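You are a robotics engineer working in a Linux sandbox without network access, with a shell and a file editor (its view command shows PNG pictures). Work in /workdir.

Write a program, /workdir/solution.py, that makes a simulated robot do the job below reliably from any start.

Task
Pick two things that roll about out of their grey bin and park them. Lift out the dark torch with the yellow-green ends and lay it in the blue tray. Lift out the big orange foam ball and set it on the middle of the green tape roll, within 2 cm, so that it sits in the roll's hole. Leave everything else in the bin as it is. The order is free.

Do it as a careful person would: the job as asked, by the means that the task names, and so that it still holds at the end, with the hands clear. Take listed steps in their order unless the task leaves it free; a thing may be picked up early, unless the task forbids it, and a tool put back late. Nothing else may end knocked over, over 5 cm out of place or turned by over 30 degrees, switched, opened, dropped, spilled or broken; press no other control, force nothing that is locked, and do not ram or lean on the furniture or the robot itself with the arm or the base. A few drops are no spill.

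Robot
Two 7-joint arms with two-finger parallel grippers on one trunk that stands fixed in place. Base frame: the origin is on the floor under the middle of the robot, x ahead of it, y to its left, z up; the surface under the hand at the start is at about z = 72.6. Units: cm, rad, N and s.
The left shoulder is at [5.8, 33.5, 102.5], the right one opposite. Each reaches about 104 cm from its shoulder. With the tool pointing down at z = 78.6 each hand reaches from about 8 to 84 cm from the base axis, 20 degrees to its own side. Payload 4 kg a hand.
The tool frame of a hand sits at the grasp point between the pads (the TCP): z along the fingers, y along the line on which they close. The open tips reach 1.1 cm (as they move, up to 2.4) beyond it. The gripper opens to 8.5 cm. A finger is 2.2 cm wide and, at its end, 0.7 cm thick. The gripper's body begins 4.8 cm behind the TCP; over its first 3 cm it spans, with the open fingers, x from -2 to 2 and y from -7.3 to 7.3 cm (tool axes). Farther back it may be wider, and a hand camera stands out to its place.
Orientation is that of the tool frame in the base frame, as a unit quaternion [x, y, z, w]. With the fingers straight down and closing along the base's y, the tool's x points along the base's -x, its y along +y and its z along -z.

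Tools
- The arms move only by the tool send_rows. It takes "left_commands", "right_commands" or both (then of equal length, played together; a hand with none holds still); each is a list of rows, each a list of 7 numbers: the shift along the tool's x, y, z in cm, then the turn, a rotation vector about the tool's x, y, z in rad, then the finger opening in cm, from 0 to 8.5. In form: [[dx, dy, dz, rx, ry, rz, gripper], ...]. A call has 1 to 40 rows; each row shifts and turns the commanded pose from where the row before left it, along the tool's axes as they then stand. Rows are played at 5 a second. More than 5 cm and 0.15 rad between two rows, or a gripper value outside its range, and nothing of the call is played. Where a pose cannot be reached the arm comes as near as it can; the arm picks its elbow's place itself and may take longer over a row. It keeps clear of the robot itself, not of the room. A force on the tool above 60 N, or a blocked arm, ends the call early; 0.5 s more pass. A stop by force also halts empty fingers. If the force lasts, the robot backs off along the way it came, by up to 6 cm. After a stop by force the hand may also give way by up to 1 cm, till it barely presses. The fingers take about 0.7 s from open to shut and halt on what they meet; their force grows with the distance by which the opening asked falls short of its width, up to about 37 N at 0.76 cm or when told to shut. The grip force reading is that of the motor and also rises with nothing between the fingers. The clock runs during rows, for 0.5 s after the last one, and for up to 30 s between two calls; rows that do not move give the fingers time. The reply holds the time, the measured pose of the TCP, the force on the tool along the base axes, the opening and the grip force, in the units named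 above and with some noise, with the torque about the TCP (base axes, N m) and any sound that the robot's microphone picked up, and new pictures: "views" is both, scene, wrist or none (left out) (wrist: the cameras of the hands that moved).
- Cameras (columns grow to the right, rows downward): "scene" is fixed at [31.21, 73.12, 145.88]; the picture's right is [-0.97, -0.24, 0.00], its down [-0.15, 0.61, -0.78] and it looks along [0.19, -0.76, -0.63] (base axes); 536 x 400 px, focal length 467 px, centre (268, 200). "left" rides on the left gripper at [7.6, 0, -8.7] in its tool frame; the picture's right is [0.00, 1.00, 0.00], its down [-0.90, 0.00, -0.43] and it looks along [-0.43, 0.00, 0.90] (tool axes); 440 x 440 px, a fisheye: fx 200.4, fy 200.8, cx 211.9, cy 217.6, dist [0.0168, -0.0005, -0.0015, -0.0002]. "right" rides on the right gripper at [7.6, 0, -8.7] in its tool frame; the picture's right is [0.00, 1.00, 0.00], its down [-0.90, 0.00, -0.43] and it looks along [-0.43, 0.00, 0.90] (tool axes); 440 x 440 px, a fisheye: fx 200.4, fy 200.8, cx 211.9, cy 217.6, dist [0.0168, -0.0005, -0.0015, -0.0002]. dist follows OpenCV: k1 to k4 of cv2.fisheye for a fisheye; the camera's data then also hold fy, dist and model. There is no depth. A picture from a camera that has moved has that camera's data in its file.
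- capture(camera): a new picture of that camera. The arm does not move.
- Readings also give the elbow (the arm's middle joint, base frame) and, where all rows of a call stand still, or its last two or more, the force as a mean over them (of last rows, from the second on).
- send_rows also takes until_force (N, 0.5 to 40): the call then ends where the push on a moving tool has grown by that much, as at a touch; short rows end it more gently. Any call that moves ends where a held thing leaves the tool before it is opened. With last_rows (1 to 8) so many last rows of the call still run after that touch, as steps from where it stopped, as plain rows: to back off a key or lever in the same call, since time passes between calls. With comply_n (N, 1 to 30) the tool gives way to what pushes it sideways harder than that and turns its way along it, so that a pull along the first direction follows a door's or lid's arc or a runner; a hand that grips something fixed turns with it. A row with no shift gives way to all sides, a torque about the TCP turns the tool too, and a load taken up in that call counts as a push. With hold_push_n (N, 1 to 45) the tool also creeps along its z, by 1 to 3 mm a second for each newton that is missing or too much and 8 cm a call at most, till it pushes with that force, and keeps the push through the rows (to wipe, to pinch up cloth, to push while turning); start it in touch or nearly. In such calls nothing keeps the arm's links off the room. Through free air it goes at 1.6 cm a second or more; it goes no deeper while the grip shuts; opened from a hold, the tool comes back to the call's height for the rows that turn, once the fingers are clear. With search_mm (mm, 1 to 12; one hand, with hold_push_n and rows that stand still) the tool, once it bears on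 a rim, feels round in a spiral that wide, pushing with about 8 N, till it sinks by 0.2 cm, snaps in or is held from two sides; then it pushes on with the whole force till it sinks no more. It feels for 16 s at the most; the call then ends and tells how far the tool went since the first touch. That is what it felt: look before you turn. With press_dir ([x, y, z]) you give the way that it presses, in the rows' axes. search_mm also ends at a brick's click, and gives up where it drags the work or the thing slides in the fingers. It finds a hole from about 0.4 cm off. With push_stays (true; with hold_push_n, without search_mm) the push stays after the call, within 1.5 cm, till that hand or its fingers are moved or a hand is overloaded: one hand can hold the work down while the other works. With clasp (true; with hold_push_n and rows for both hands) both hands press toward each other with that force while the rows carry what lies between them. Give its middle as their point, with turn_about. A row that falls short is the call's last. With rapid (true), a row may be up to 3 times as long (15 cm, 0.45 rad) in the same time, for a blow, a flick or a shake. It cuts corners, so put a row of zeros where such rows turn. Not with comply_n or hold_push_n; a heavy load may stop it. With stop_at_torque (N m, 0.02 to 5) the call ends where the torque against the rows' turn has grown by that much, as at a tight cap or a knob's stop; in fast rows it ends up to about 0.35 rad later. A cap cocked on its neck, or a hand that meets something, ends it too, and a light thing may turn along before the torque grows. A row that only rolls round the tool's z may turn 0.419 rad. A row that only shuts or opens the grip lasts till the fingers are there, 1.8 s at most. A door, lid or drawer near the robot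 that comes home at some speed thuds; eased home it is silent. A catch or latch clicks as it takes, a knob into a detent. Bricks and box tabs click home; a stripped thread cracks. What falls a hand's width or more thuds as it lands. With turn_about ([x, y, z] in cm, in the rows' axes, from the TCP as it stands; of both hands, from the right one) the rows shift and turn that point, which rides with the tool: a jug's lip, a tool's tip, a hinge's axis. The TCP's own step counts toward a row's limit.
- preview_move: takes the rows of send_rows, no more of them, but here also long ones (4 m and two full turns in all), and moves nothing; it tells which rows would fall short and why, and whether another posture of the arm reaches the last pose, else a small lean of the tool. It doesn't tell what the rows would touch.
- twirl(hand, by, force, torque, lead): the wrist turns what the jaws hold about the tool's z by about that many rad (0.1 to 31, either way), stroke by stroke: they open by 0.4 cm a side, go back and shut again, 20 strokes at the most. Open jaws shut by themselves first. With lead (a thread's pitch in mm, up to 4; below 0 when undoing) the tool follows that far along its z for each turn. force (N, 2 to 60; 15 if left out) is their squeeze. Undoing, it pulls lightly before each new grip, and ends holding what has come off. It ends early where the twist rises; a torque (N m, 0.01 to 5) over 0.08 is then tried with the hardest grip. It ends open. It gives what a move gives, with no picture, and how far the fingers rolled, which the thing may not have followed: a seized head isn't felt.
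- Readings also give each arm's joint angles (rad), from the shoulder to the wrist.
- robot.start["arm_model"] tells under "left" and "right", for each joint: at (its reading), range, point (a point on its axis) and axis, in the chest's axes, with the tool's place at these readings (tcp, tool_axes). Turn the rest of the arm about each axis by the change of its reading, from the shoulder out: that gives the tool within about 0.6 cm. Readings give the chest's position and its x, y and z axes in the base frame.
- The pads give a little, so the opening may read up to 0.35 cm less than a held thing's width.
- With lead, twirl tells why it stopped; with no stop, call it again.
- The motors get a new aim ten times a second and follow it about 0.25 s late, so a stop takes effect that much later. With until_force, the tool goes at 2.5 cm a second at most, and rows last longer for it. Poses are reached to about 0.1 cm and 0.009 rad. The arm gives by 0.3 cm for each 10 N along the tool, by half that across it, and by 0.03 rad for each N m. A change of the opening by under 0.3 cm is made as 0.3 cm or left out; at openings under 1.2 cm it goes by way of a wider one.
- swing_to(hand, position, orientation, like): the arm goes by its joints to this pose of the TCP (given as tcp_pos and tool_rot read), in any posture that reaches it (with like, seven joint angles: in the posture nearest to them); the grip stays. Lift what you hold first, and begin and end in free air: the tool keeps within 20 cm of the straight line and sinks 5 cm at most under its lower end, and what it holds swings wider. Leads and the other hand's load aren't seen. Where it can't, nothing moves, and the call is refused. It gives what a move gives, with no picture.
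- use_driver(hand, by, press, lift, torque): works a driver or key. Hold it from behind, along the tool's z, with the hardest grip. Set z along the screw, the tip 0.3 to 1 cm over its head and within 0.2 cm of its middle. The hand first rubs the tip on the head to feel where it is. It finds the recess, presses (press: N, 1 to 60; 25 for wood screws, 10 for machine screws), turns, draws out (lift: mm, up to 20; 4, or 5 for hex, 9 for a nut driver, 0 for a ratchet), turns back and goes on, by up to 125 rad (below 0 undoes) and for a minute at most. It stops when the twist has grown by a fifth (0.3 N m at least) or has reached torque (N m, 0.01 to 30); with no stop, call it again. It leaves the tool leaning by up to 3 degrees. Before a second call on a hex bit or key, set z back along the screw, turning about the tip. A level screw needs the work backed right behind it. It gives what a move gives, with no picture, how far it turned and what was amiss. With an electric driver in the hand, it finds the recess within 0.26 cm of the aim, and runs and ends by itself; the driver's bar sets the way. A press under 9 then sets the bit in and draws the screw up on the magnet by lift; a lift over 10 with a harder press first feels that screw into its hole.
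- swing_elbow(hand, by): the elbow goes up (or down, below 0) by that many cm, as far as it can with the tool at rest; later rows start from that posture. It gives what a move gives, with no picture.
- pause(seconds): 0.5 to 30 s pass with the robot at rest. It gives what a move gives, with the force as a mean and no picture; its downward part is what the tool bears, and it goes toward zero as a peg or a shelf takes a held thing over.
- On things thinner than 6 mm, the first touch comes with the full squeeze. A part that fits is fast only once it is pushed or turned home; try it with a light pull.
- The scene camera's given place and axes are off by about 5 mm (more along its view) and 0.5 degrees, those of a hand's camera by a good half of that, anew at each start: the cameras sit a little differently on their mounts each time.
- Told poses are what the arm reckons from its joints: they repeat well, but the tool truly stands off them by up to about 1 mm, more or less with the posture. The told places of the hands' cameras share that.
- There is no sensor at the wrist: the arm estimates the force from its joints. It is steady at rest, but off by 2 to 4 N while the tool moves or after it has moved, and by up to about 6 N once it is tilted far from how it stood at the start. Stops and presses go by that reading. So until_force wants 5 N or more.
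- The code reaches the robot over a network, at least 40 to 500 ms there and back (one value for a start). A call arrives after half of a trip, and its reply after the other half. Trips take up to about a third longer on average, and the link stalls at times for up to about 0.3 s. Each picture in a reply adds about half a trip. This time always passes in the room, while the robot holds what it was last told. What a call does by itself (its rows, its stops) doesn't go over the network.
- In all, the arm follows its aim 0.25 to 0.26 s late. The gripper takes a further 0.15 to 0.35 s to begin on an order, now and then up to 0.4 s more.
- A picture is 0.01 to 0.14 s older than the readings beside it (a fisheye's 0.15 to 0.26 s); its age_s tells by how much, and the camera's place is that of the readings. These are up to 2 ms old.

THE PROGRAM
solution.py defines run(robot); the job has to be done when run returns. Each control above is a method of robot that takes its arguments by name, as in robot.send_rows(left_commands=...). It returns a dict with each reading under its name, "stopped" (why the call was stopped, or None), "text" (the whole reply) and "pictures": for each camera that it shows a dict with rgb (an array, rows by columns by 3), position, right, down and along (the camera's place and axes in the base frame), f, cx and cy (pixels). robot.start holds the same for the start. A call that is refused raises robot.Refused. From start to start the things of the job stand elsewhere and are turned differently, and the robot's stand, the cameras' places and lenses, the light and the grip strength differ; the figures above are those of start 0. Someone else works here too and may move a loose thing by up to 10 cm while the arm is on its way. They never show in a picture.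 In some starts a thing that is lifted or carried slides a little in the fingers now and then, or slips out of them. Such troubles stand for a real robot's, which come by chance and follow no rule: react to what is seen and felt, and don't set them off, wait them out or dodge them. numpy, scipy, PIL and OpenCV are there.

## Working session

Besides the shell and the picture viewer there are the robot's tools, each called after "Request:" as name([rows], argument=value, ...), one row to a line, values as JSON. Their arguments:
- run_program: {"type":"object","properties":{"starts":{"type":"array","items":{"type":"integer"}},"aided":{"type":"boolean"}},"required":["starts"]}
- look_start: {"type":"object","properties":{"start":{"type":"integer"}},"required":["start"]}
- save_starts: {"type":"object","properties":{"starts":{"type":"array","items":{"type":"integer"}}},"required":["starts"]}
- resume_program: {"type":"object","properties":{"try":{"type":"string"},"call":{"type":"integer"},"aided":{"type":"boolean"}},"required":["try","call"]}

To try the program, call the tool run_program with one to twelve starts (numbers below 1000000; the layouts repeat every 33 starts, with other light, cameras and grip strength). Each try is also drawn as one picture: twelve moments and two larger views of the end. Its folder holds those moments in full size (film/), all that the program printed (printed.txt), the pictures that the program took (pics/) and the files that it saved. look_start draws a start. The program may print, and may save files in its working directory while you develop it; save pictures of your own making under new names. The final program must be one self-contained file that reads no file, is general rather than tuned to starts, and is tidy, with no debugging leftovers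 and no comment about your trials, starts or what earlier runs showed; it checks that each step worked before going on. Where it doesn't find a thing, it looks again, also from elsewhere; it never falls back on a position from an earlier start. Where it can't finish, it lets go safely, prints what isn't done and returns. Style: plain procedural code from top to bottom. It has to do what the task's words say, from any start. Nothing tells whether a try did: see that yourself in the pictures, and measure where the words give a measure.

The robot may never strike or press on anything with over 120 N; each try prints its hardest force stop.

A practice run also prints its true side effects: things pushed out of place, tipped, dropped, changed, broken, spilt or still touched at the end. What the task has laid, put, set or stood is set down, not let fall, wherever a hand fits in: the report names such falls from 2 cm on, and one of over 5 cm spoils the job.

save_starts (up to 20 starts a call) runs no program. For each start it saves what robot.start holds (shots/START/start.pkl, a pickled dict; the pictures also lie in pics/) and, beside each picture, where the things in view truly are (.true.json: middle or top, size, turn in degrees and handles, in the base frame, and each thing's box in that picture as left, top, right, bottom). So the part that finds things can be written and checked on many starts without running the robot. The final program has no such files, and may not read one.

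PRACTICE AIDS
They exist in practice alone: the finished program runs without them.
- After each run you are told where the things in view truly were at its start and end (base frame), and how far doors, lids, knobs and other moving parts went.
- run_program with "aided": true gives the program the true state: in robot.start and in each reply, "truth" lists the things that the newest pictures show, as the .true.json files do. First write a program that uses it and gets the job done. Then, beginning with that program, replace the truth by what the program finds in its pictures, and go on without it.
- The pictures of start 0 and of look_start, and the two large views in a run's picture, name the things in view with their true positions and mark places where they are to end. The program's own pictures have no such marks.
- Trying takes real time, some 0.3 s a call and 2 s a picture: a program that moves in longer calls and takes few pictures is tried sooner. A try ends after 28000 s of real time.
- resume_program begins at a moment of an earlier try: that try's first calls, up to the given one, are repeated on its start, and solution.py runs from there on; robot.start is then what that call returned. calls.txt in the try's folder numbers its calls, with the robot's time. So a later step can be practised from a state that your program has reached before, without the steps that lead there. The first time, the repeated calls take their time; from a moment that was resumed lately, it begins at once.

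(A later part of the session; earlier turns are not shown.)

```bash
cd /workdir && cat part2.py && cat dbg.py && cat mk.sh && cat dv.py && cat tvis.py && cat lib0.py
```

```text
def wrist_reach(job, hand, pose):
    """Distance from the shoulder to the wrist at one hand pose, or at many."""
    return np.linalg.norm(pose[..., :3] - WRIST_BACK * tool_axes(pose)[..., 2] - job.shoulder[hand], axis=-1)


def backed_off(pose, distance):
    """Hand poses drawn back along the fingers."""
    shift = tool_axes(pose)[..., 2] * np.asarray(distance)[..., None]
    return np.concatenate([pose[..., :3] - shift, pose[..., 3:]], -1)


def gate(pose):
    """Hand poses drawn back along the fingers up to the safe height."""
    return backed_off(pose, np.maximum(SAFE_Z - pose[..., 2], 0) / -tool_axes(pose)[..., 2, 2])


def upright_at(job, hand, position):
    """A hand pose at a position that leans no more than the arm's reach demands."""
    heading = bearing(job, hand, position)
    for lean in np.arange(0, 0.95, 0.05):
        pose = np.array([*position, lean * np.sin(heading), -lean * np.cos(heading), heading / 2])
        if wrist_reach(job, hand, pose) < 68:
            break
    return pose


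def rows_along(start, poses, opening, pace, turn_pace=0.13):
    """Rows that take a hand from start through some poses, easing in and out of each leg."""
    rows = []
    for end in poses:
        change = end - start
        span = max(np.linalg.norm(change[:3]) / pace, (np.linalg.norm(change[3:5]) + abs(change[5])) / turn_pace)
        count = int(np.ceil(span)) + (2 if span > 1 else 1)
        speeds = np.minimum(3, np.minimum(np.arange(1, count + 1), np.arange(count, 0, -1)))
        stations = start + np.append(0, np.cumsum(speeds))[:, None] / speeds.sum() * change
        axes = tool_axes(stations)
        for i in range(count):
            shift = axes[i].T @ (stations[i + 1, :3] - stations[i, :3])
            turn = Rotation.from_matrix(axes[i].T @ axes[i + 1]).as_rotvec()
            rows.append([*shift.tolist(), *turn.tolist(), opening])
        start = end
    return rows


def send(job, hand, rows, **options):
    """Play rows; False if the robot stopped them or refused them."""
    for first in range(0, len(rows), 40):
        try:
            job.reading = job.robot.send_rows(**{hand + "_commands": rows[first:first + 40]}, **options)
        except job.robot.Refused as refusal:
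            print(f"{hand} hand: move refused: {refusal}")
            return False
        dbg_reading(job, hand)  #DBG
        if job.reading["stopped"]:
            return False
    return True


def move(job, hand, poses, pace=3.5, **options):
    """Take a hand through some poses; True if it got to the last."""
    played = send(job, hand, rows_along(hand_pose(job, hand), poses, job.opening[hand], pace), **options)
    miss = hand_pose(job, hand) - poses[-1]
    dbg("   move", hand, "to", poses[-1], "miss", miss) if np.abs(miss[:3]).max() > 0.15 else 0  #DBG
    return played and np.linalg.norm(miss[:3]) < 0.6 and np.linalg.norm(miss[3:]) < 0.05


def can_follow(job, hand, poses):
    """Ask the robot whether a hand can go through some poses."""
    rows = rows_along(hand_pose(job, hand), poses, job.opening[hand], 8.0, 0.3)
    try:
        text = job.robot.preview_move(**{hand + "_commands": rows[:40]})["text"]
    except job.robot.Refused:
        return False
    dbg("   preview", text) if "short" in text else 0  #DBG
    return "fall short" not in text


def set_fingers(job, hand, *openings):
    job.opening[hand] = openings[-1]
    send(job, hand, [[0.0] * 6 + [float(opening)] for opening in (*openings, openings[-1])])


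def way_to(job, hand, pose):
    """Poses from where a hand is to a pose in free air: first back along the fingers, if it is low."""
    here = hand_pose(job, hand)
    return [pose] if here[2] > SAFE_Z - 1 else [gate(here), pose]


def travel(job, hand, pose):
    """Go to a pose in free air, by the joints if the straight way is out of the arm's range."""
    way = way_to(job, hand, pose)
    if can_follow(job, hand, way):
        return move(job, hand, way, 3.0 if job.load else 4.0)
    if len(way) > 1:
        move(job, hand, way[:1], 3.0)
    if hand_pose(job, hand)[2] < SAFE_Z - 3:
        return False
    raised = [hand_pose(job, hand) + [0, 0, 4, 0, 0, 0], pose + [0, 0, 4, 0, 0, 0]]
    move(job, hand, raised[:1])
    try:
        job.reading = job.robot.swing_to(hand=hand, position=raised[1][:3].tolist(),
                                         orientation=Rotation.from_matrix(tool_axes(pose)).as_quat().tolist())
    except job.robot.Refused as refusal:
        dbg("swing refused", refusal)  #DBG
        return False
    dbg("swung", job.reading["stopped"], hand_pose(job, hand), pose)  #DBG
    here = hand_pose(job, hand)
    return move(job, hand, [np.append(pose[:5], here[5] + wrap(pose[5] - here[5]))])


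def park(job, hand):
    """Put a hand out to its own side, clear of the work."""
    pose = upright_at(job, hand, np.array([38.0, 55.0 * SIDE[hand], 102.0]))
    if np.linalg.norm(hand_pose(job, hand) - pose) > 1.0:
        travel(job, hand, pose)


# ---------------------------------------------------------------- looking

def look(job, camera):
    """A new view. If the hand holds something, see how it now lies in the fingers and mark it as hidden."""
    picture = job.robot.capture(camera=camera)
    view = make_view(job, camera, picture["pictures"][camera])
    dbg_look(job, camera, picture)  #DBG
    if job.load and camera == job.load.hand:
        pose, shown, support = fit_outline(job, [view], job.load.kind, load_pose(job), np.array([2, 2, 2, 0.3, 0.5]))
        dbg("   in hand", pose - load_pose(job), round(shown, 2), round(support, 2))  #DBG
        job.load.in_view = shown > 0.2 and support > 0.6 and np.linalg.norm(pose[:3] - load_pose(job)[:3]) < 5.0
        if job.load.in_view:
            note_load(job, pose)
        view = hiding(view, job.load.kind, load_pose(job))
    if camera in HANDS:
        job.views.append(view)
        del job.views[:-2]
    return view


def notice(job, view, kind, least_shown=0.3):
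    """Look for a thing in a view and remember where it is."""
    pose = detect(job, [view], kind, least_shown)
    dbg_notice(job, kind, pose, view)  #DBG
    if pose is not None:
        job.seen[kind] = pose
    return pose is not None


def look_at(job, hand, spot, height=103.0):
    """A view from over a spot on the table, or from as near to it as this hand comes."""
    across = SIDE[hand] * np.clip(SIDE[hand] * spot[1], -25, 55)
    position = np.array([np.clip(spot[0] - 8, 30, 74), across, height])
    travel(job, hand, upright_at(job, hand, position))
    return look(job, hand)


def find(job, hand, kind):
    """Look for a thing where it was last seen, then with the other cameras, then all over the table."""
    if kind in job.seen and notice(job, look_at(job, hand, job.seen[kind]), kind):
        return True
    for camera in ("scene", *HANDS):
        if notice(job, look(job, camera), kind) and notice(job, look_at(job, hand, job.seen[kind]), kind):
            return True
    rows = (35, 50) if kind in ("tray", "roll") else (35, 58, 82)
    spots = np.array([[x, y * SIDE[hand]] for x in rows for y in (-25, 0, 25, 50)], float)
    origin = job.seen.get(kind, hand_pose(job, hand))[:2]
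    for spot in spots[np.argsort(np.linalg.norm(spots - origin, axis=1))]:
        if job.load and not is_held(job):
            break
        if notice(job, look_at(job, hand, spot, 99.0), kind):
            return True
    return False


def find_bin(job, views):
    """Place the bin from some views."""
    pose = detect(job, views, "bin", 0.2)
    dbg("   bin", pose, getattr(job, "debug", 0))  #DBG
    if pose is not None:
        job.seen["bin"] = pose
    return pose is not None


# ---------------------------------------------------------------- the thing in the hand

def note_load(job, pose):
    """Keep the pose of the held thing in the tool frame; the pads centre it between them."""
    hand = hand_pose(job, job.load.hand)
    job.load.centre = (pose[:3] - hand[:3]) @ tool_axes(hand) * [1, 0, 1]
    job.load.axis = unit(torch_axis(pose) @ tool_axes(hand) * [1, 0, 1])


def load_pose(job):
    hand = hand_pose(job, job.load.hand)
    axis = tool_axes(hand) @ job.load.axis
    return np.array([*(hand[:3] + tool_axes(hand) @ job.load.centre), np.arctan2(axis[1], axis[0]), np.arcsin(axis[2])])


def load_spheres(job):
    """The held thing in the tool frame."""
    if job.load.kind == "ball":
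        return np.array([[*job.load.centre, BALL_R]])
    return np.column_stack([job.load.centre + TORCH_BODY[:, :1] * job.load.axis, TORCH_BODY[:, 1]])


def is_held(job):
    """Whether the fingers still bear on the load; the soft ball also has to show between them."""
    width = job.reading[job.load.hand + "_width"]
    if job.load.kind == "torch":
        return 2.8 < width < 5.6
    return job.load.in_view and np.linalg.norm(job.load.centre) < 3.5


# ---------------------------------------------------------------- choosing a hand pose

def grid_of(*axes):
    return np.stack(np.meshgrid(*axes, indexing="ij"), -1).reshape(-1, len(axes))


def bin_gap(job, spheres, from_inside):
    """Gaps between spheres and the bin, for a hand that works inside it or beside it."""
    sign = -1 if from_inside else 1
    points = spheres[..., :3]
    beside_wall = sign * wall_distance(points, job.seen["bin"], BIN)
    beside_rim = sign * (np.abs(flat_offset(points, job.seen["bin"])) - BIN.rim).max(-1)
    over_rim = np.hypot(np.maximum(beside_rim, 0), points[..., 2] - BIN.top)
    return np.where(points[..., 2] > BIN.top, over_rim, beside_wall) - spheres[..., 3]


def tray_gap(job, spheres):
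    beside = wall_distance(spheres[..., :3], job.seen["tray"], TRAY)
    return np.hypot(beside, np.maximum(spheres[..., 2] - TRAY.top, 0)) - spheres[..., 3]


def roll_gap(job, spheres):
    beside = np.linalg.norm(spheres[..., :2] - job.seen["roll"][:2], axis=-1) - ROLL_R
    return np.hypot(np.maximum(beside, 0), np.maximum(spheres[..., 2] - ROLL_TOP, 0)) - spheres[..., 3]


def clutter_view(job, view, kind):
    """A view with a mask of the loose things other than the one in question: what is coloured, white or black."""
    value = view["value"]
    around = cv2.medianBlur(np.clip(value * 160, 0, 255).astype(np.uint8), 51) / 160
    mask = ((view["saturation"] > 0.26) & (value > 0.2)) | (value > 1.3 * around + 0.05) | (value < 0.55 * around)
    own = silhouette(view, thing_spheres(kind, job.seen[kind]), 0.6) if kind in OPEN else \
        cv2.dilate(view["masks"][kind].astype(np.uint8), np.ones((9, 9)))
    mask &= (own | cv2.dilate(view["hidden"], np.ones((7, 7)))) == 0
    return dict(view, masks={"clutter": cv2.morphologyEx(mask.astype(np.uint8), cv2.MORPH_OPEN, np.ones((3, 3)))})


def clutter_risk(job, spheres, floor, kind):
    """How deep spheres go into the room that loose things may fill, judged from the last two views."""
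    lowness = np.clip(1 - (spheres[..., 2] - spheres[..., 3] - floor) / CLUTTER_HEIGHT, 0, 1)
    low = spheres[lowness > 0]
    gap = np.full(len(low), -np.inf)
    for view in job.views:
        pixels, clear = in_sight(job, view, low[:, :3], kind)
        cm_per_pixel = np.linalg.norm(low[:, :3] - view["position"], axis=1) / view["f"]
        apart = sample(edge_distance(clutter_view(job, view, kind), "clutter"), pixels) * cm_per_pixel - low[:, 3]
        gap = np.where(clear, np.maximum(gap, apart), gap)
    risk = np.zeros(lowness.shape)
    risk[lowness > 0] = np.where(np.isfinite(gap), np.clip(0.8 - gap, 0, 2.5), 0)
    return (risk * lowness).max(-1)


def shortfall(gap, least, ample):
    """Cost of a gap: none if it is ample, one at the least that will do, and ruled out below that."""
    return np.where(gap < least, np.inf, (np.maximum(ample - gap, 0) / (ample - least)) ** 2)


def best_pose(job, hand, poses, costs, kind):
    """Of some hand poses at a thing, the cheapest that the arm reaches along the fingers with room all round."""
    opening = OPEN[job.load.kind if job.load else kind]
    twist = np.abs(poses[:, 5] - bearing(job, hand, poses))
    reach = np.array([wrist_reach(job, hand, poses), wrist_reach(job, hand, gate(poses))])
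    costs = (costs + 1.5 * np.linalg.norm(poses[:, 3:5], axis=1) ** 2 + 0.15 * twist ** 2 + shortfall(2.4 - twist, 0, 0.3)
             + shortfall(71.5 - reach.max(0), 0, 4) + shortfall(reach.min(0) - 26, 0, 5))
    if job.aim is not None:
        costs = costs + 0.4 * np.tanh(4 * np.linalg.norm(poses[:, 3:] - job.aim[3:], axis=1))
    keep = np.argsort(costs)[:min(np.isfinite(costs).sum(), 4000)]
    poses, costs = poses[keep], costs[keep]
    if not len(poses):
        return None

    target = job.seen[kind]
    floor, inside = ground(job, target), wall_distance(target[:3], job.seen["bin"], BIN) < 0
    body = np.vstack([hand_spheres(opening), finger_spheres(opening - 2.3)[:16]])
    placed = to_base(poses, body)
    costs += shortfall((placed[..., 2] - placed[..., 3]).min(1) - floor, 0.3, 1.0)
    if not inside:
        for obstacle, gap in (("tray", tray_gap), ("roll", roll_gap)):
            if obstacle in job.seen:
                costs += shortfall(gap(job, placed).min(1), 0.2, 1.2)
    if kind == "torch":
        torch, palm = thing_spheres(kind, target), placed[:, body[:, 2] < -4.5, None]
        apart = np.linalg.norm(palm[..., :3] - torch[:, :3], axis=-1) - palm[..., 3] - torch[:, 3]
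        costs += shortfall(apart.min((1, 2)), 0.4, 1.2)
    keep = np.isfinite(costs)
    poses, costs, placed = poses[keep], costs[keep], placed[keep]
    if not len(poses):
        return None
    costs += 2.5 * clutter_risk(job, placed, floor, kind)
    if job.load:
        placed = np.concatenate([placed, to_base(poses, load_spheres(job))], 1)
    backward = np.append(-tool_axes(poses)[:, :, 2], np.zeros((len(poses), 1)), 1)[:, None]
    gaps = np.min([bin_gap(job, placed + back * backward, inside).min(1) for back in (0, 2, 4, 6.5, 9.5, 13)], 0)
    costs += 2 * shortfall(gaps, 0.5, 2.5 if inside else 3.5)

    for _ in range(8):
        best = costs.argmin()
        if not np.isfinite(costs[best]):
            break
        dbg("   plan", kind, poses[best], "cost %.2f gap %.1f reach %.1f" % (costs[best], gaps[best], wrist_reach(job, hand, poses[best])), "clutter", clutter_risk(job, placed[best:best + 1, :len(body)], floor, kind))  #DBG
        if can_follow(job, hand, way_to(job, hand, gate(poses[best])) + [poses[best]]):
            return poses[best]
        costs[np.linalg.norm(poses[:, 3:] - poses[best, 3:], axis=1) < 0.22] = np.inf
    return None


def attitudes(job, hand, point):
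    """Leans and yaws for a hand at a round thing."""
    leans = grid_of(np.arange(-0.96, 1, 0.08), np.arange(-0.96, 1, 0.08))
    leans = leans[np.linalg.norm(leans, axis=1) < 0.97]
    yaws = bearing(job, hand, point) + np.arange(-2.25, 2.3, 0.25)
    return np.array([[0, 0, 0, *lean, yaw] for lean in leans for yaw in yaws])


def plan_grasp(job, hand, kind):
    """The hand pose at which to shut the fingers on the ball or on the torch's barrel, behind its button."""
    target = job.seen[kind]
    if kind == "ball":
        poses = attitudes(job, hand, target) + [*target[:3], 0, 0, 0]
        return best_pose(job, hand, np.vstack([backed_off(poses, 0.1), backed_off(poses, 0.7)]),
                         np.repeat([0.0, 0.5], len(poses)), kind)
    end, roll, pitch, back = grid_of([0, np.pi], np.arange(-0.7, 0.71, 0.07), np.arange(-0.8, 0.81, 0.1), [0.6, 0.9, 1.2]).T
    turns = (Rotation.from_euler("ZY", [target[3], -target[4]]) * Rotation.from_euler("XYZ", np.column_stack([roll, pitch, end])))
    axes = turns.as_matrix() * [1, -1, -1]
    positions = target[:3] - 0.7 * torch_axis(target) - back[:, None] * axes[..., 2]
    return best_pose(job, hand, pose_from(positions, axes, bearing(job, hand, target)), pitch ** 2 + back - 0.6, kind)


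def plan_release(job, hand, goal):
    """The hand pose at which the load rests on the roll's hole or on the tray's floor."""
    target = job.seen[goal]
    if goal == "roll":
        poses = attitudes(job, hand, target)
        poses[:, :3] = [*target[:2], SEAT_Z] - tool_axes(poses) @ job.load.centre
        return best_pose(job, hand, poses, np.zeros(len(poses)), goal)
    shifts = [-2.0, 0.0, 2.0]
    yaw, roll, x, y = grid_of(target[3] + np.arange(0, 2 * np.pi, np.pi / 18), np.arange(-0.6, 0.61, 0.15), shifts, shifts).T
    sideways = np.array([0, -np.sign(job.load.axis[0]), 0])
    torch_in_tool = np.column_stack([job.load.axis, sideways, np.cross(job.load.axis, sideways)])
    lying = Rotation.from_euler("ZYX", np.column_stack([yaw, np.full_like(yaw, -TORCH_PITCH), roll])).as_matrix()
    axes = lying @ torch_in_tool.T
    middles = np.column_stack([target[0] + x, target[1] + y, np.full_like(x, TRAY.low + TORCH_RISE)])
    poses = pose_from(middles - axes @ job.load.centre, axes, bearing(job, hand, target))
    torch = to_base(poses, load_spheres(job))
    room = (-wall_distance(torch[..., :3], target, TRAY) - torch[..., 3]).min(1)
    costs = shortfall(room, 0.7, 3.2) + 0.06 * (x ** 2 + y ** 2) + 0.6 * np.sin(yaw - target[3]) ** 2
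    return best_pose(job, hand, poses, costs, goal)


# ---------------------------------------------------------------- picking up and setting down

def has_moved(kind, before, after, limit):
    turn = 0.0 if kind in ("ball", "roll") else abs(np.sin(after[3] - before[3]))
    return np.linalg.norm(after[:3] - before[:3]) > limit or turn > 0.12 * limit


def close_in(job, hand, kind, plan, stand_off):
    """Bring a hand to stand_off short of the planned pose at a thing, watching the thing on the way.

    Returns the pose that is left to go to, or None.
    """
    job.aim = None
    for _ in range(8):
        pose = plan(job, hand, kind)
        if pose is None:
            return None
        job.aim, before = pose, job.seen[kind]
        miss = hand_pose(job, hand) - gate(pose)
        at_gate = np.linalg.norm(miss[:3]) < 3.0 and np.linalg.norm(miss[3:]) < 0.2
        if at_gate:
            arrived = move(job, hand, [gate(pose), backed_off(pose, stand_off)], 2.0, until_force=12)
        else:
            arrived = travel(job, hand, gate(pose))
        view = look(job, hand)
        if job.load and not is_held(job):
            return None
        in_place = notice(job, view, kind, 0.2)
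        if at_gate and arrived and in_place and not has_moved(kind, before, job.seen[kind], 1.5):
            shift = job.seen[kind][:3] - before[:3]
            return pose + [*shift, 0, 0, 0]
        if not in_place and not find(job, hand, kind):
            return None
    return None


def pick(job, hand, kind):
    """Grasp a thing and lift it to the safe height; True if it is then in the hand."""
    set_fingers(job, hand, OPEN[kind])
    pose = close_in(job, hand, kind, plan_grasp, 5.5)
    if pose is None:
        return False
    expected = job.seen[kind]
    if not move(job, hand, [backed_off(pose, 5.5), pose], 1.0, until_force=10):
        print(f"The hand met something on its way down to the {kind}.")
        return False
    if not notice(job, look(job, hand), kind, 0.2) or has_moved(kind, expected, job.seen[kind], 1.3):
        print(f"The {kind} is no longer between the fingers.")
        return False
    set_fingers(job, hand, OPEN[kind] - 1.0, OPEN[kind] - 1.7, SHUT[kind])
    job.load = SimpleNamespace(hand=hand, kind=kind, in_view=False)
    note_load(job, job.seen[kind])
    look(job, hand)
    if not is_held(job):
        return False
    inside = wall_distance(expected[:3], job.seen["bin"], BIN) < 0
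    clear = pose + [0, 0, 4.5, 0, 0, 0] if inside else backed_off(pose, 4.5)
    if move(job, hand, [clear], 1.0):
        move(job, hand, [gate(pose)], 2.5)
    look(job, hand)
    return is_held(job)


def set_down(job, hand, kind):
    """Carry the load to its goal, lower it till it touches and let go."""
    goal = GOAL[kind]
    for _ in range(4):
        if goal not in job.seen and not find(job, hand, goal):
            return False
        pose = close_in(job, hand, goal, plan_release, 4.5 if kind == "ball" else 6.5)
        if pose is None:
            return False
        expected = job.seen[goal]
        if kind == "ball":
            pose[:3] = [*expected[:2], SEAT_Z] - tool_axes(pose) @ job.load.centre
        move(job, hand, [backed_off(pose, 4.0), backed_off(pose, 0.8), pose - [0, 0, 0.8, 0, 0, 0]], 0.4, until_force=6)
        height = hand_pose(job, hand)[2] - pose[2]
        view = look(job, hand)
        dbg("   touch at", height)  #DBG
        if not is_held(job):
            return False
        if height < 1.2 and notice(job, view, goal, 0.1) and not has_moved(goal, expected, job.seen[goal], 1.5):
            release(job, hand)
            return True
        move(job, hand, [gate(hand_pose(job, hand))], 2.0)
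        if not notice(job, look(job, hand), goal) and not find(job, hand, goal):
            return False
    return False


def release(job, hand):
    """Open the fingers slowly and draw the hand back."""
    kind, width = job.load.kind, job.reading[hand + "_width"]
    job.seen[kind], job.load = load_pose(job), None
    set_fingers(job, hand, *np.linspace(min(width + 0.4, OPEN[kind]), OPEN[kind], 4).tolist())
    here = hand_pose(job, hand)
    move(job, hand, [backed_off(here, 5.0)], 1.2)
    move(job, hand, [gate(here)])


def is_parked(job, hand, kind):
    """Check from the side that a thing rests at its goal."""
    goal = GOAL[kind]
    if kind not in job.seen or goal not in job.seen:
        return False
    for aside in ([4, 17], [4, -17], [0, 0]) if kind == "ball" else ([2, 0], [4, 14], [4, -14]):
        spot = job.seen[goal][:2] + [aside[0], aside[1] * SIDE[hand]]
        view = look_at(job, hand, spot, SAFE_Z + 1)
        if notice(job, view, kind) and notice(job, hiding(view, kind, job.seen[kind]), goal, 0.15):
            pose, target = job.seen[kind], job.seen[goal]
            if kind == "ball":
                return np.linalg.norm(pose[:2] - target[:2]) < 1.5
            torch = thing_spheres(kind, pose)
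            return (wall_distance(torch[:, :3], target, TRAY) < -1.0).all() and pose[2] < TRAY.top
    return False


def do_step(job, kind):
    """Move one thing to its goal, starting afresh from wherever it lies if something goes wrong."""
    for attempt in range(7):
        where = job.seen.get(kind, job.seen["bin"])[:3]
        hands = sorted(HANDS, key=lambda hand: np.linalg.norm(job.shoulder[hand] - where))
        hand, other = hands
        park(job, other)
        if not find(job, hand, kind):
            continue
        find_bin(job, job.first_views + job.views[-1:])
        if pick(job, hand, kind) and set_down(job, hand, kind):
            if is_parked(job, hand, kind):
                return True
        dbg("attempt failed")  #DBG
        if job.load:
            job.seen[kind], job.load = load_pose(job), None
            set_fingers(job, hand, OPEN[kind])
    return False


def run(robot):
    start = robot.start
    job = SimpleNamespace(robot=robot, reading=start, seen={}, views=[], load=None, aim=None)
    job.shoulder = {hand: np.array(start["chest position"]) + [6.0, 33.0 * SIDE[hand], 0.0] for hand in HANDS}
    job.opening = {hand: 8.5 for hand in HANDS}
    job.white = {camera: table_colour(picture) for camera, picture in start["pictures"].items()}
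    job.mount = {hand: mount_error(job, hand, start["pictures"][hand]) for hand in HANDS}
    views = {camera: make_view(job, camera, picture) for camera, picture in start["pictures"].items()}
    job.first_views = [views[hand] for hand in HANDS]
    dbg_look(job, None, start)  #DBG
    find_bin(job, job.first_views)
    for kind, cameras in (("tray", HANDS), ("torch", HANDS), ("roll", HANDS[::-1]), ("ball", HANDS[::-1])):
        any(notice(job, views[camera], kind) for camera in (*cameras, "scene"))
    for kind in ("torch", "ball"):
        print(kind, do_step(job, kind))
    for hand in HANDS:
        park(job, hand)


import pickle
np.set_printoptions(precision=2, suppress=True, linewidth=200)
NAMES = {"ball": "big foam ball", "torch": "torch", "roll": "insulating tape", "tray": "sorting tray"}
def dbg(*a):
    print(*a)
def dbg_reading(job, hand):
    r = job.reading
    extra = [l for l in r["text"].split("\n") if not l.startswith(("left_", "right_", "t:", "chest")) and "joints allow" not in l]
    print("t%.0f" % r["t"], hand[0], hand_pose(job, hand), "F", r[hand + "_force"], "w", r[hand + "_width"], r[hand + "_finger_force"], r["stopped"] or "", *extra)
def dbg_look(job, camera, reply):
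    job.count = getattr(job, "count", -1) + 1
    job.truth = {t["name"]: t for t in reply.get("truth", [])}
    keep = {k: v for k, v in vars(job).items() if k in ("seen", "white", "mount", "shoulder", "load", "opening", "truth")}
    keep["reading"] = {k: v for k, v in job.reading.items() if k not in ("pictures", "truth")}
    pickle.dump((keep, camera, reply["pictures"]), open("look%03d.pkl" % job.count, "wb"))
def dbg_notice(job, kind, pose, view):
    t = job.truth.get(NAMES[kind])
    print("   #%d" % job.count, view["camera"], kind, pose, job.debug if pose is not None else "", ("truth", t["centre"], t["yaw"]) if t else "")
#!/bin/bash
cd /workdir
if [ "$1" = final ]; then cat part1.py part2.py | grep -v '#DBG$' > solution.py; else cat part1.py part2.py dbg.py > solution.py; fi
python3 -m py_compile solution.py
import sys,pickle,importlib
import solution as S
from solution import *
def loadlook(run,n,cam=None):
    keep,camera,pics=pickle.load(open(f'/workdir/runs/{run}/look{n:03d}.pkl','rb'))
    job=SimpleNamespace(**keep);job.views=[];job.aim=None;job.count=n
    camera=cam or camera
    return job,make_view(job,camera,pics[camera])
def draw(job,v,kinds=(),mask=None,K=2,poses={}):
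    im=v['rgb'][...,::-1].copy()
    im=cv2.resize(im,None,fx=K,fy=K,interpolation=cv2.INTER_CUBIC)
    def cont(m,col):
        cs,_=cv2.findContours(cv2.resize(m.astype(np.uint8),None,fx=K,fy=K,interpolation=cv2.INTER_NEAREST),cv2.RETR_LIST,cv2.CHAIN_APPROX_NONE);cv2.drawContours(im,cs,-1,col,1)
    cont(v['hidden'],(255,0,255))
    if mask: cont(v['masks'][mask],(255,255,0))
    for k in kinds:
        q=poses.get(k,load_pose(job) if job.load and job.load.kind==k else job.seen.get(k))
        if q is None: continue
        px,ok=in_sight(job,v,outline(k,q,v['position']),k)
        for p,o in zip(px,ok): cv2.circle(im,tuple(((p+.5)*K).astype(int)),2,(0,255,0) if o else (0,0,255),-1)
    return im
def sheet(L,cols=3,f='/tmp/a.png'):
    h=max(i.shape[0] for i in L);w=max(i.shape[1] for i in L)
    L=[cv2.copyMakeBorder(i,0,h-i.shape[0],0,w-i.shape[1],0) for i in L];L+=[L[0]*0]*(-len(L)%cols)
    cv2.imwrite(f,np.vstack([np.hstack(L[i:i+cols]) for i in range(0,len(L),cols)]))
import sys,time
from part1 import *
from lib0 import load
np.set_printoptions(precision=2,suppress=True,linewidth=220)
def mkjob(d):
    job=SimpleNamespace(reading=d,seen={},white={c:table_colour(p) for c,p in d['pictures'].items()},shoulder={h:np.array([6,33*SIDE[h],102.5]) for h in HANDS})
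    job.mount={h:mount_error(job,h,d["pictures"][h]) for h in HANDS}
    return job
if __name__=='__main__':
  for s in (map(int,sys.argv[1:]) if len(sys.argv)>1 else range(23)):
    d,T=load(s);N={t['name']:t for t in T};job=mkjob(d)
    V={c:make_view(job,c,p) for c,p in d['pictures'].items()}
    t0=time.time();b=detect(job,[V['left'],V['right']],'bin')
    print(s,'bin',None if b is None else (b[:2]-N['torch']['centre'][:2],np.degrees(b[3]).round(1),job.debug[:2]),round(time.time()-t0,2))
    job.seen['bin']=b if b is not None else np.array([*(np.array(N['torch']['centre'][:2])+[5,-17]),84.5,0,0])
    for k,n in (('ball','big foam ball'),('torch','torch'),('roll','insulating tape'),('tray','sorting tray')):
        o='   %-5s'%k
        for c in ('left','right','scene'):
            t0=time.time();q=detect(job,[V[c]],k)
            if q is None:o+=' | %-40s'%'-'
            else:
                e=q[:3]-N[n]['centre'];a=np.degrees(q[3])-N[n]['yaw']
                a=(a+180)%360-180 if k=='torch' else a%180-90 if k=='tray' else 0
                o+=' | %5.1f %5.1f %4.1f %5.1f  %.2f %.2f %.1f %.1fs '%(*e,a,*job.debug,time.time()-t0)
        print(o)
import pickle, json, numpy as np, cv2, glob, os
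def load(s):
    d=pickle.load(open(f'/workdir/shots/{s}/start.pkl','rb'))
    T={}
    for c in ('scene','left','right'):
        for t in json.load(open(f'/workdir/shots/{s}/pics/000_{c}.true.json'))['things']:
            T.setdefault((t['name'],tuple(t['centre'])),t)
    return d,list(T.values())
def ray(p,u,v):
    u=np.asarray(u,float);v=np.asarray(v,float)
    x=(u-p['cx'])/p['f'];y=(v-p['cy'])/p.get('fy',p['f'])
    if p.get('model')=='fisheye':
        rd=np.hypot(x,y)+1e-12;th=rd.copy();k=p['dist']
        for _ in range(8): th=rd/(1+k[0]*th**2+k[1]*th**4+k[2]*th**6+k[3]*th**8)
        c=np.stack([x/rd*np.sin(th),y/rd*np.sin(th),np.cos(th)],-1)
    else:
        c=np.stack([x,y,np.ones_like(x)],-1);c/=np.linalg.norm(c,axis=-1,keepdims=True)
    return c@np.array([p['right'],p['down'],p['along']])
def proj(p,P):
    c=(np.asarray(P,float)-p['position'])@np.array([p['right'],p['down'],p['along']]).T
    if p.get('model')=='fisheye':
        r=np.hypot(c[...,0],c[...,1])+1e-12;th=np.arctan2(r,c[...,2]);k=p['dist']
        s=th*(1+k[0]*th**2+k[1]*th**4+k[2]*th**6+k[3]*th**8)/r
    else: s=1/c[...,2]
    return np.stack([p['cx']+p['f']*c[...,0]*s,p['cy']+p.get('fy',p['f'])*c[...,1]*s],-1)
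def onz(p,u,v,z):
    d=ray(p,u,v);return p['position']+d*((z-p['position'][2])/d[...,2])[...,None]
def tri(L):
    A=0;b=0
    for o,d in L:
        M=np.eye(3)-np.outer(d,d);A=A+M;b=b+M@o
    x=np.linalg.solve(A,b)
    return x.round(2),[round(float(np.linalg.norm(np.cross(x-o,d))),2) for o,d in L]
```

View /workdir/start0/pics/000_scene.png

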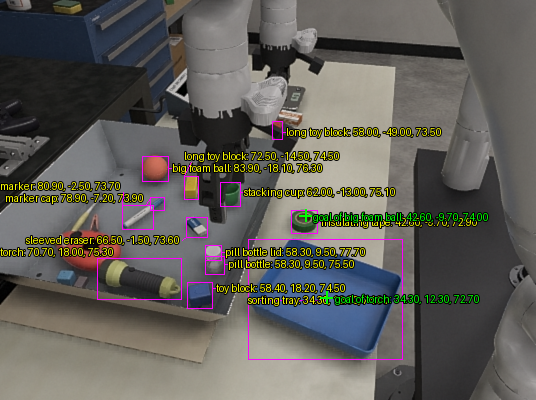

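```bash
cd /workdir && ls; ls runs runs/004_start9 | head -80; cat ttorch.py | head -60; nproc
```

```text
__pycache__
col.py
dbg.py
dv.py
lib0.py
meas.py
mk.sh
part1.py
part2.py
pics
runs
shots
solution.py
start0
tcal.py
ttorch.py
tvis.py
runs:
003_start9
004_start9

runs/004_start9:
calls.txt
film
film.png
look000.pkl
look001.pkl
look002.pkl
look003.pkl
look004.pkl
look005.pkl
look006.pkl
look007.pkl
look008.pkl
look009.pkl
look010.pkl
look011.pkl
look012.pkl
look013.pkl
look014.pkl
look015.pkl
look016.pkl
look017.pkl
look018.pkl
look019.pkl
look020.pkl
look021.pkl
look022.pkl
look023.pkl
look024.pkl
look025.pkl
look026.pkl
look027.pkl
look028.pkl
look029.pkl
look030.pkl
look031.pkl
look032.pkl
look033.pkl
look034.pkl
look035.pkl
look036.pkl
look037.pkl
look038.pkl
look039.pkl
look040.pkl
look041.pkl
look042.pkl
look043.pkl
look044.pkl
look045.pkl
look046.pkl
look047.pkl
look048.pkl
look049.pkl
look050.pkl
look051.pkl
look052.pkl
look053.pkl
look054.pkl
look055.pkl
look056.pkl
look057.pkl
look058.pkl
look059.pkl
look060.pkl
look061.pkl
look062.pkl
look063.pkl
look064.pkl
look065.pkl
look066.pkl
look067.pkl
look068.pkl
look069.pkl
look070.pkl
look071.pkl
from dv import *
import tvis
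from lib0 import load
from scipy.optimize import least_squares
D=[]
for n in (1,2,3,4,5):
    j,v=loadlook('004_start9',n);D.append((j,v,np.array([70.7,23,75.3,np.radians(-4),0.045])))
def out(pose,eye,m):
    s1,s2,s3,r1,r2,r3,rt,ra,rb,rc=m
    axis = torch_axis(pose);across = unit(np.cross(axis, eye - pose[:3]));facing = np.cross(across, axis)
    seams = [(s, r, turn) for s, r in ((s1,r1), (s2,r2), (s3,r3)) for turn in np.linspace(-1.0, 1.0, 7)]
    flanks = [(s, r, sd*np.arccos(r/max(np.linalg.norm(np.cross(axis,eye-pose[:3])),3))) for sd in (-1,1) for s, r in
              ((-6.6, rt), (-6.3, rt), (-6.0, rt), (-5.7, rt), (4.3, ra), (4.9, rb), (5.5, rc), (6.0, rc))]
    s, r, turn = np.array(seams + flanks).T[:, :, None]
    return pose[:3] + s * axis + r * (np.cos(turn) * facing + np.sin(turn) * across)
m0=np.array([-5.4,3.7,6.5,1.9,2.1,2.65,2.03,2.35,2.6,2.65])
def res(x):
    o=[]
    for j,v,q in D:
        q=q+[*x[10:12],x[12],x[13],x[14]]
        px,ok=in_sight(j,v,out(q,v['position'],x[:10]),'torch')
        o.append(sample(edge_distance(v,'torch'),px).astype(float)*ok)
    return np.concatenate(o+[(x[:10]-m0)/.3,x[10:]/[.1,.3,.05,.02,.02]])
def jac(x):
    r=res(x);return np.column_stack([(res(x+np.eye(15)[i]*h)-r)/h for i,h in enumerate([.02]*13+[.002]*2)])
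r=least_squares(res,np.r_[m0,np.zeros(5)],jac,loss='soft_l1')
np.set_printoptions(precision=3);print(r.x);print(np.round(r.fun[:-15].reshape(5,-1),1))
2
```

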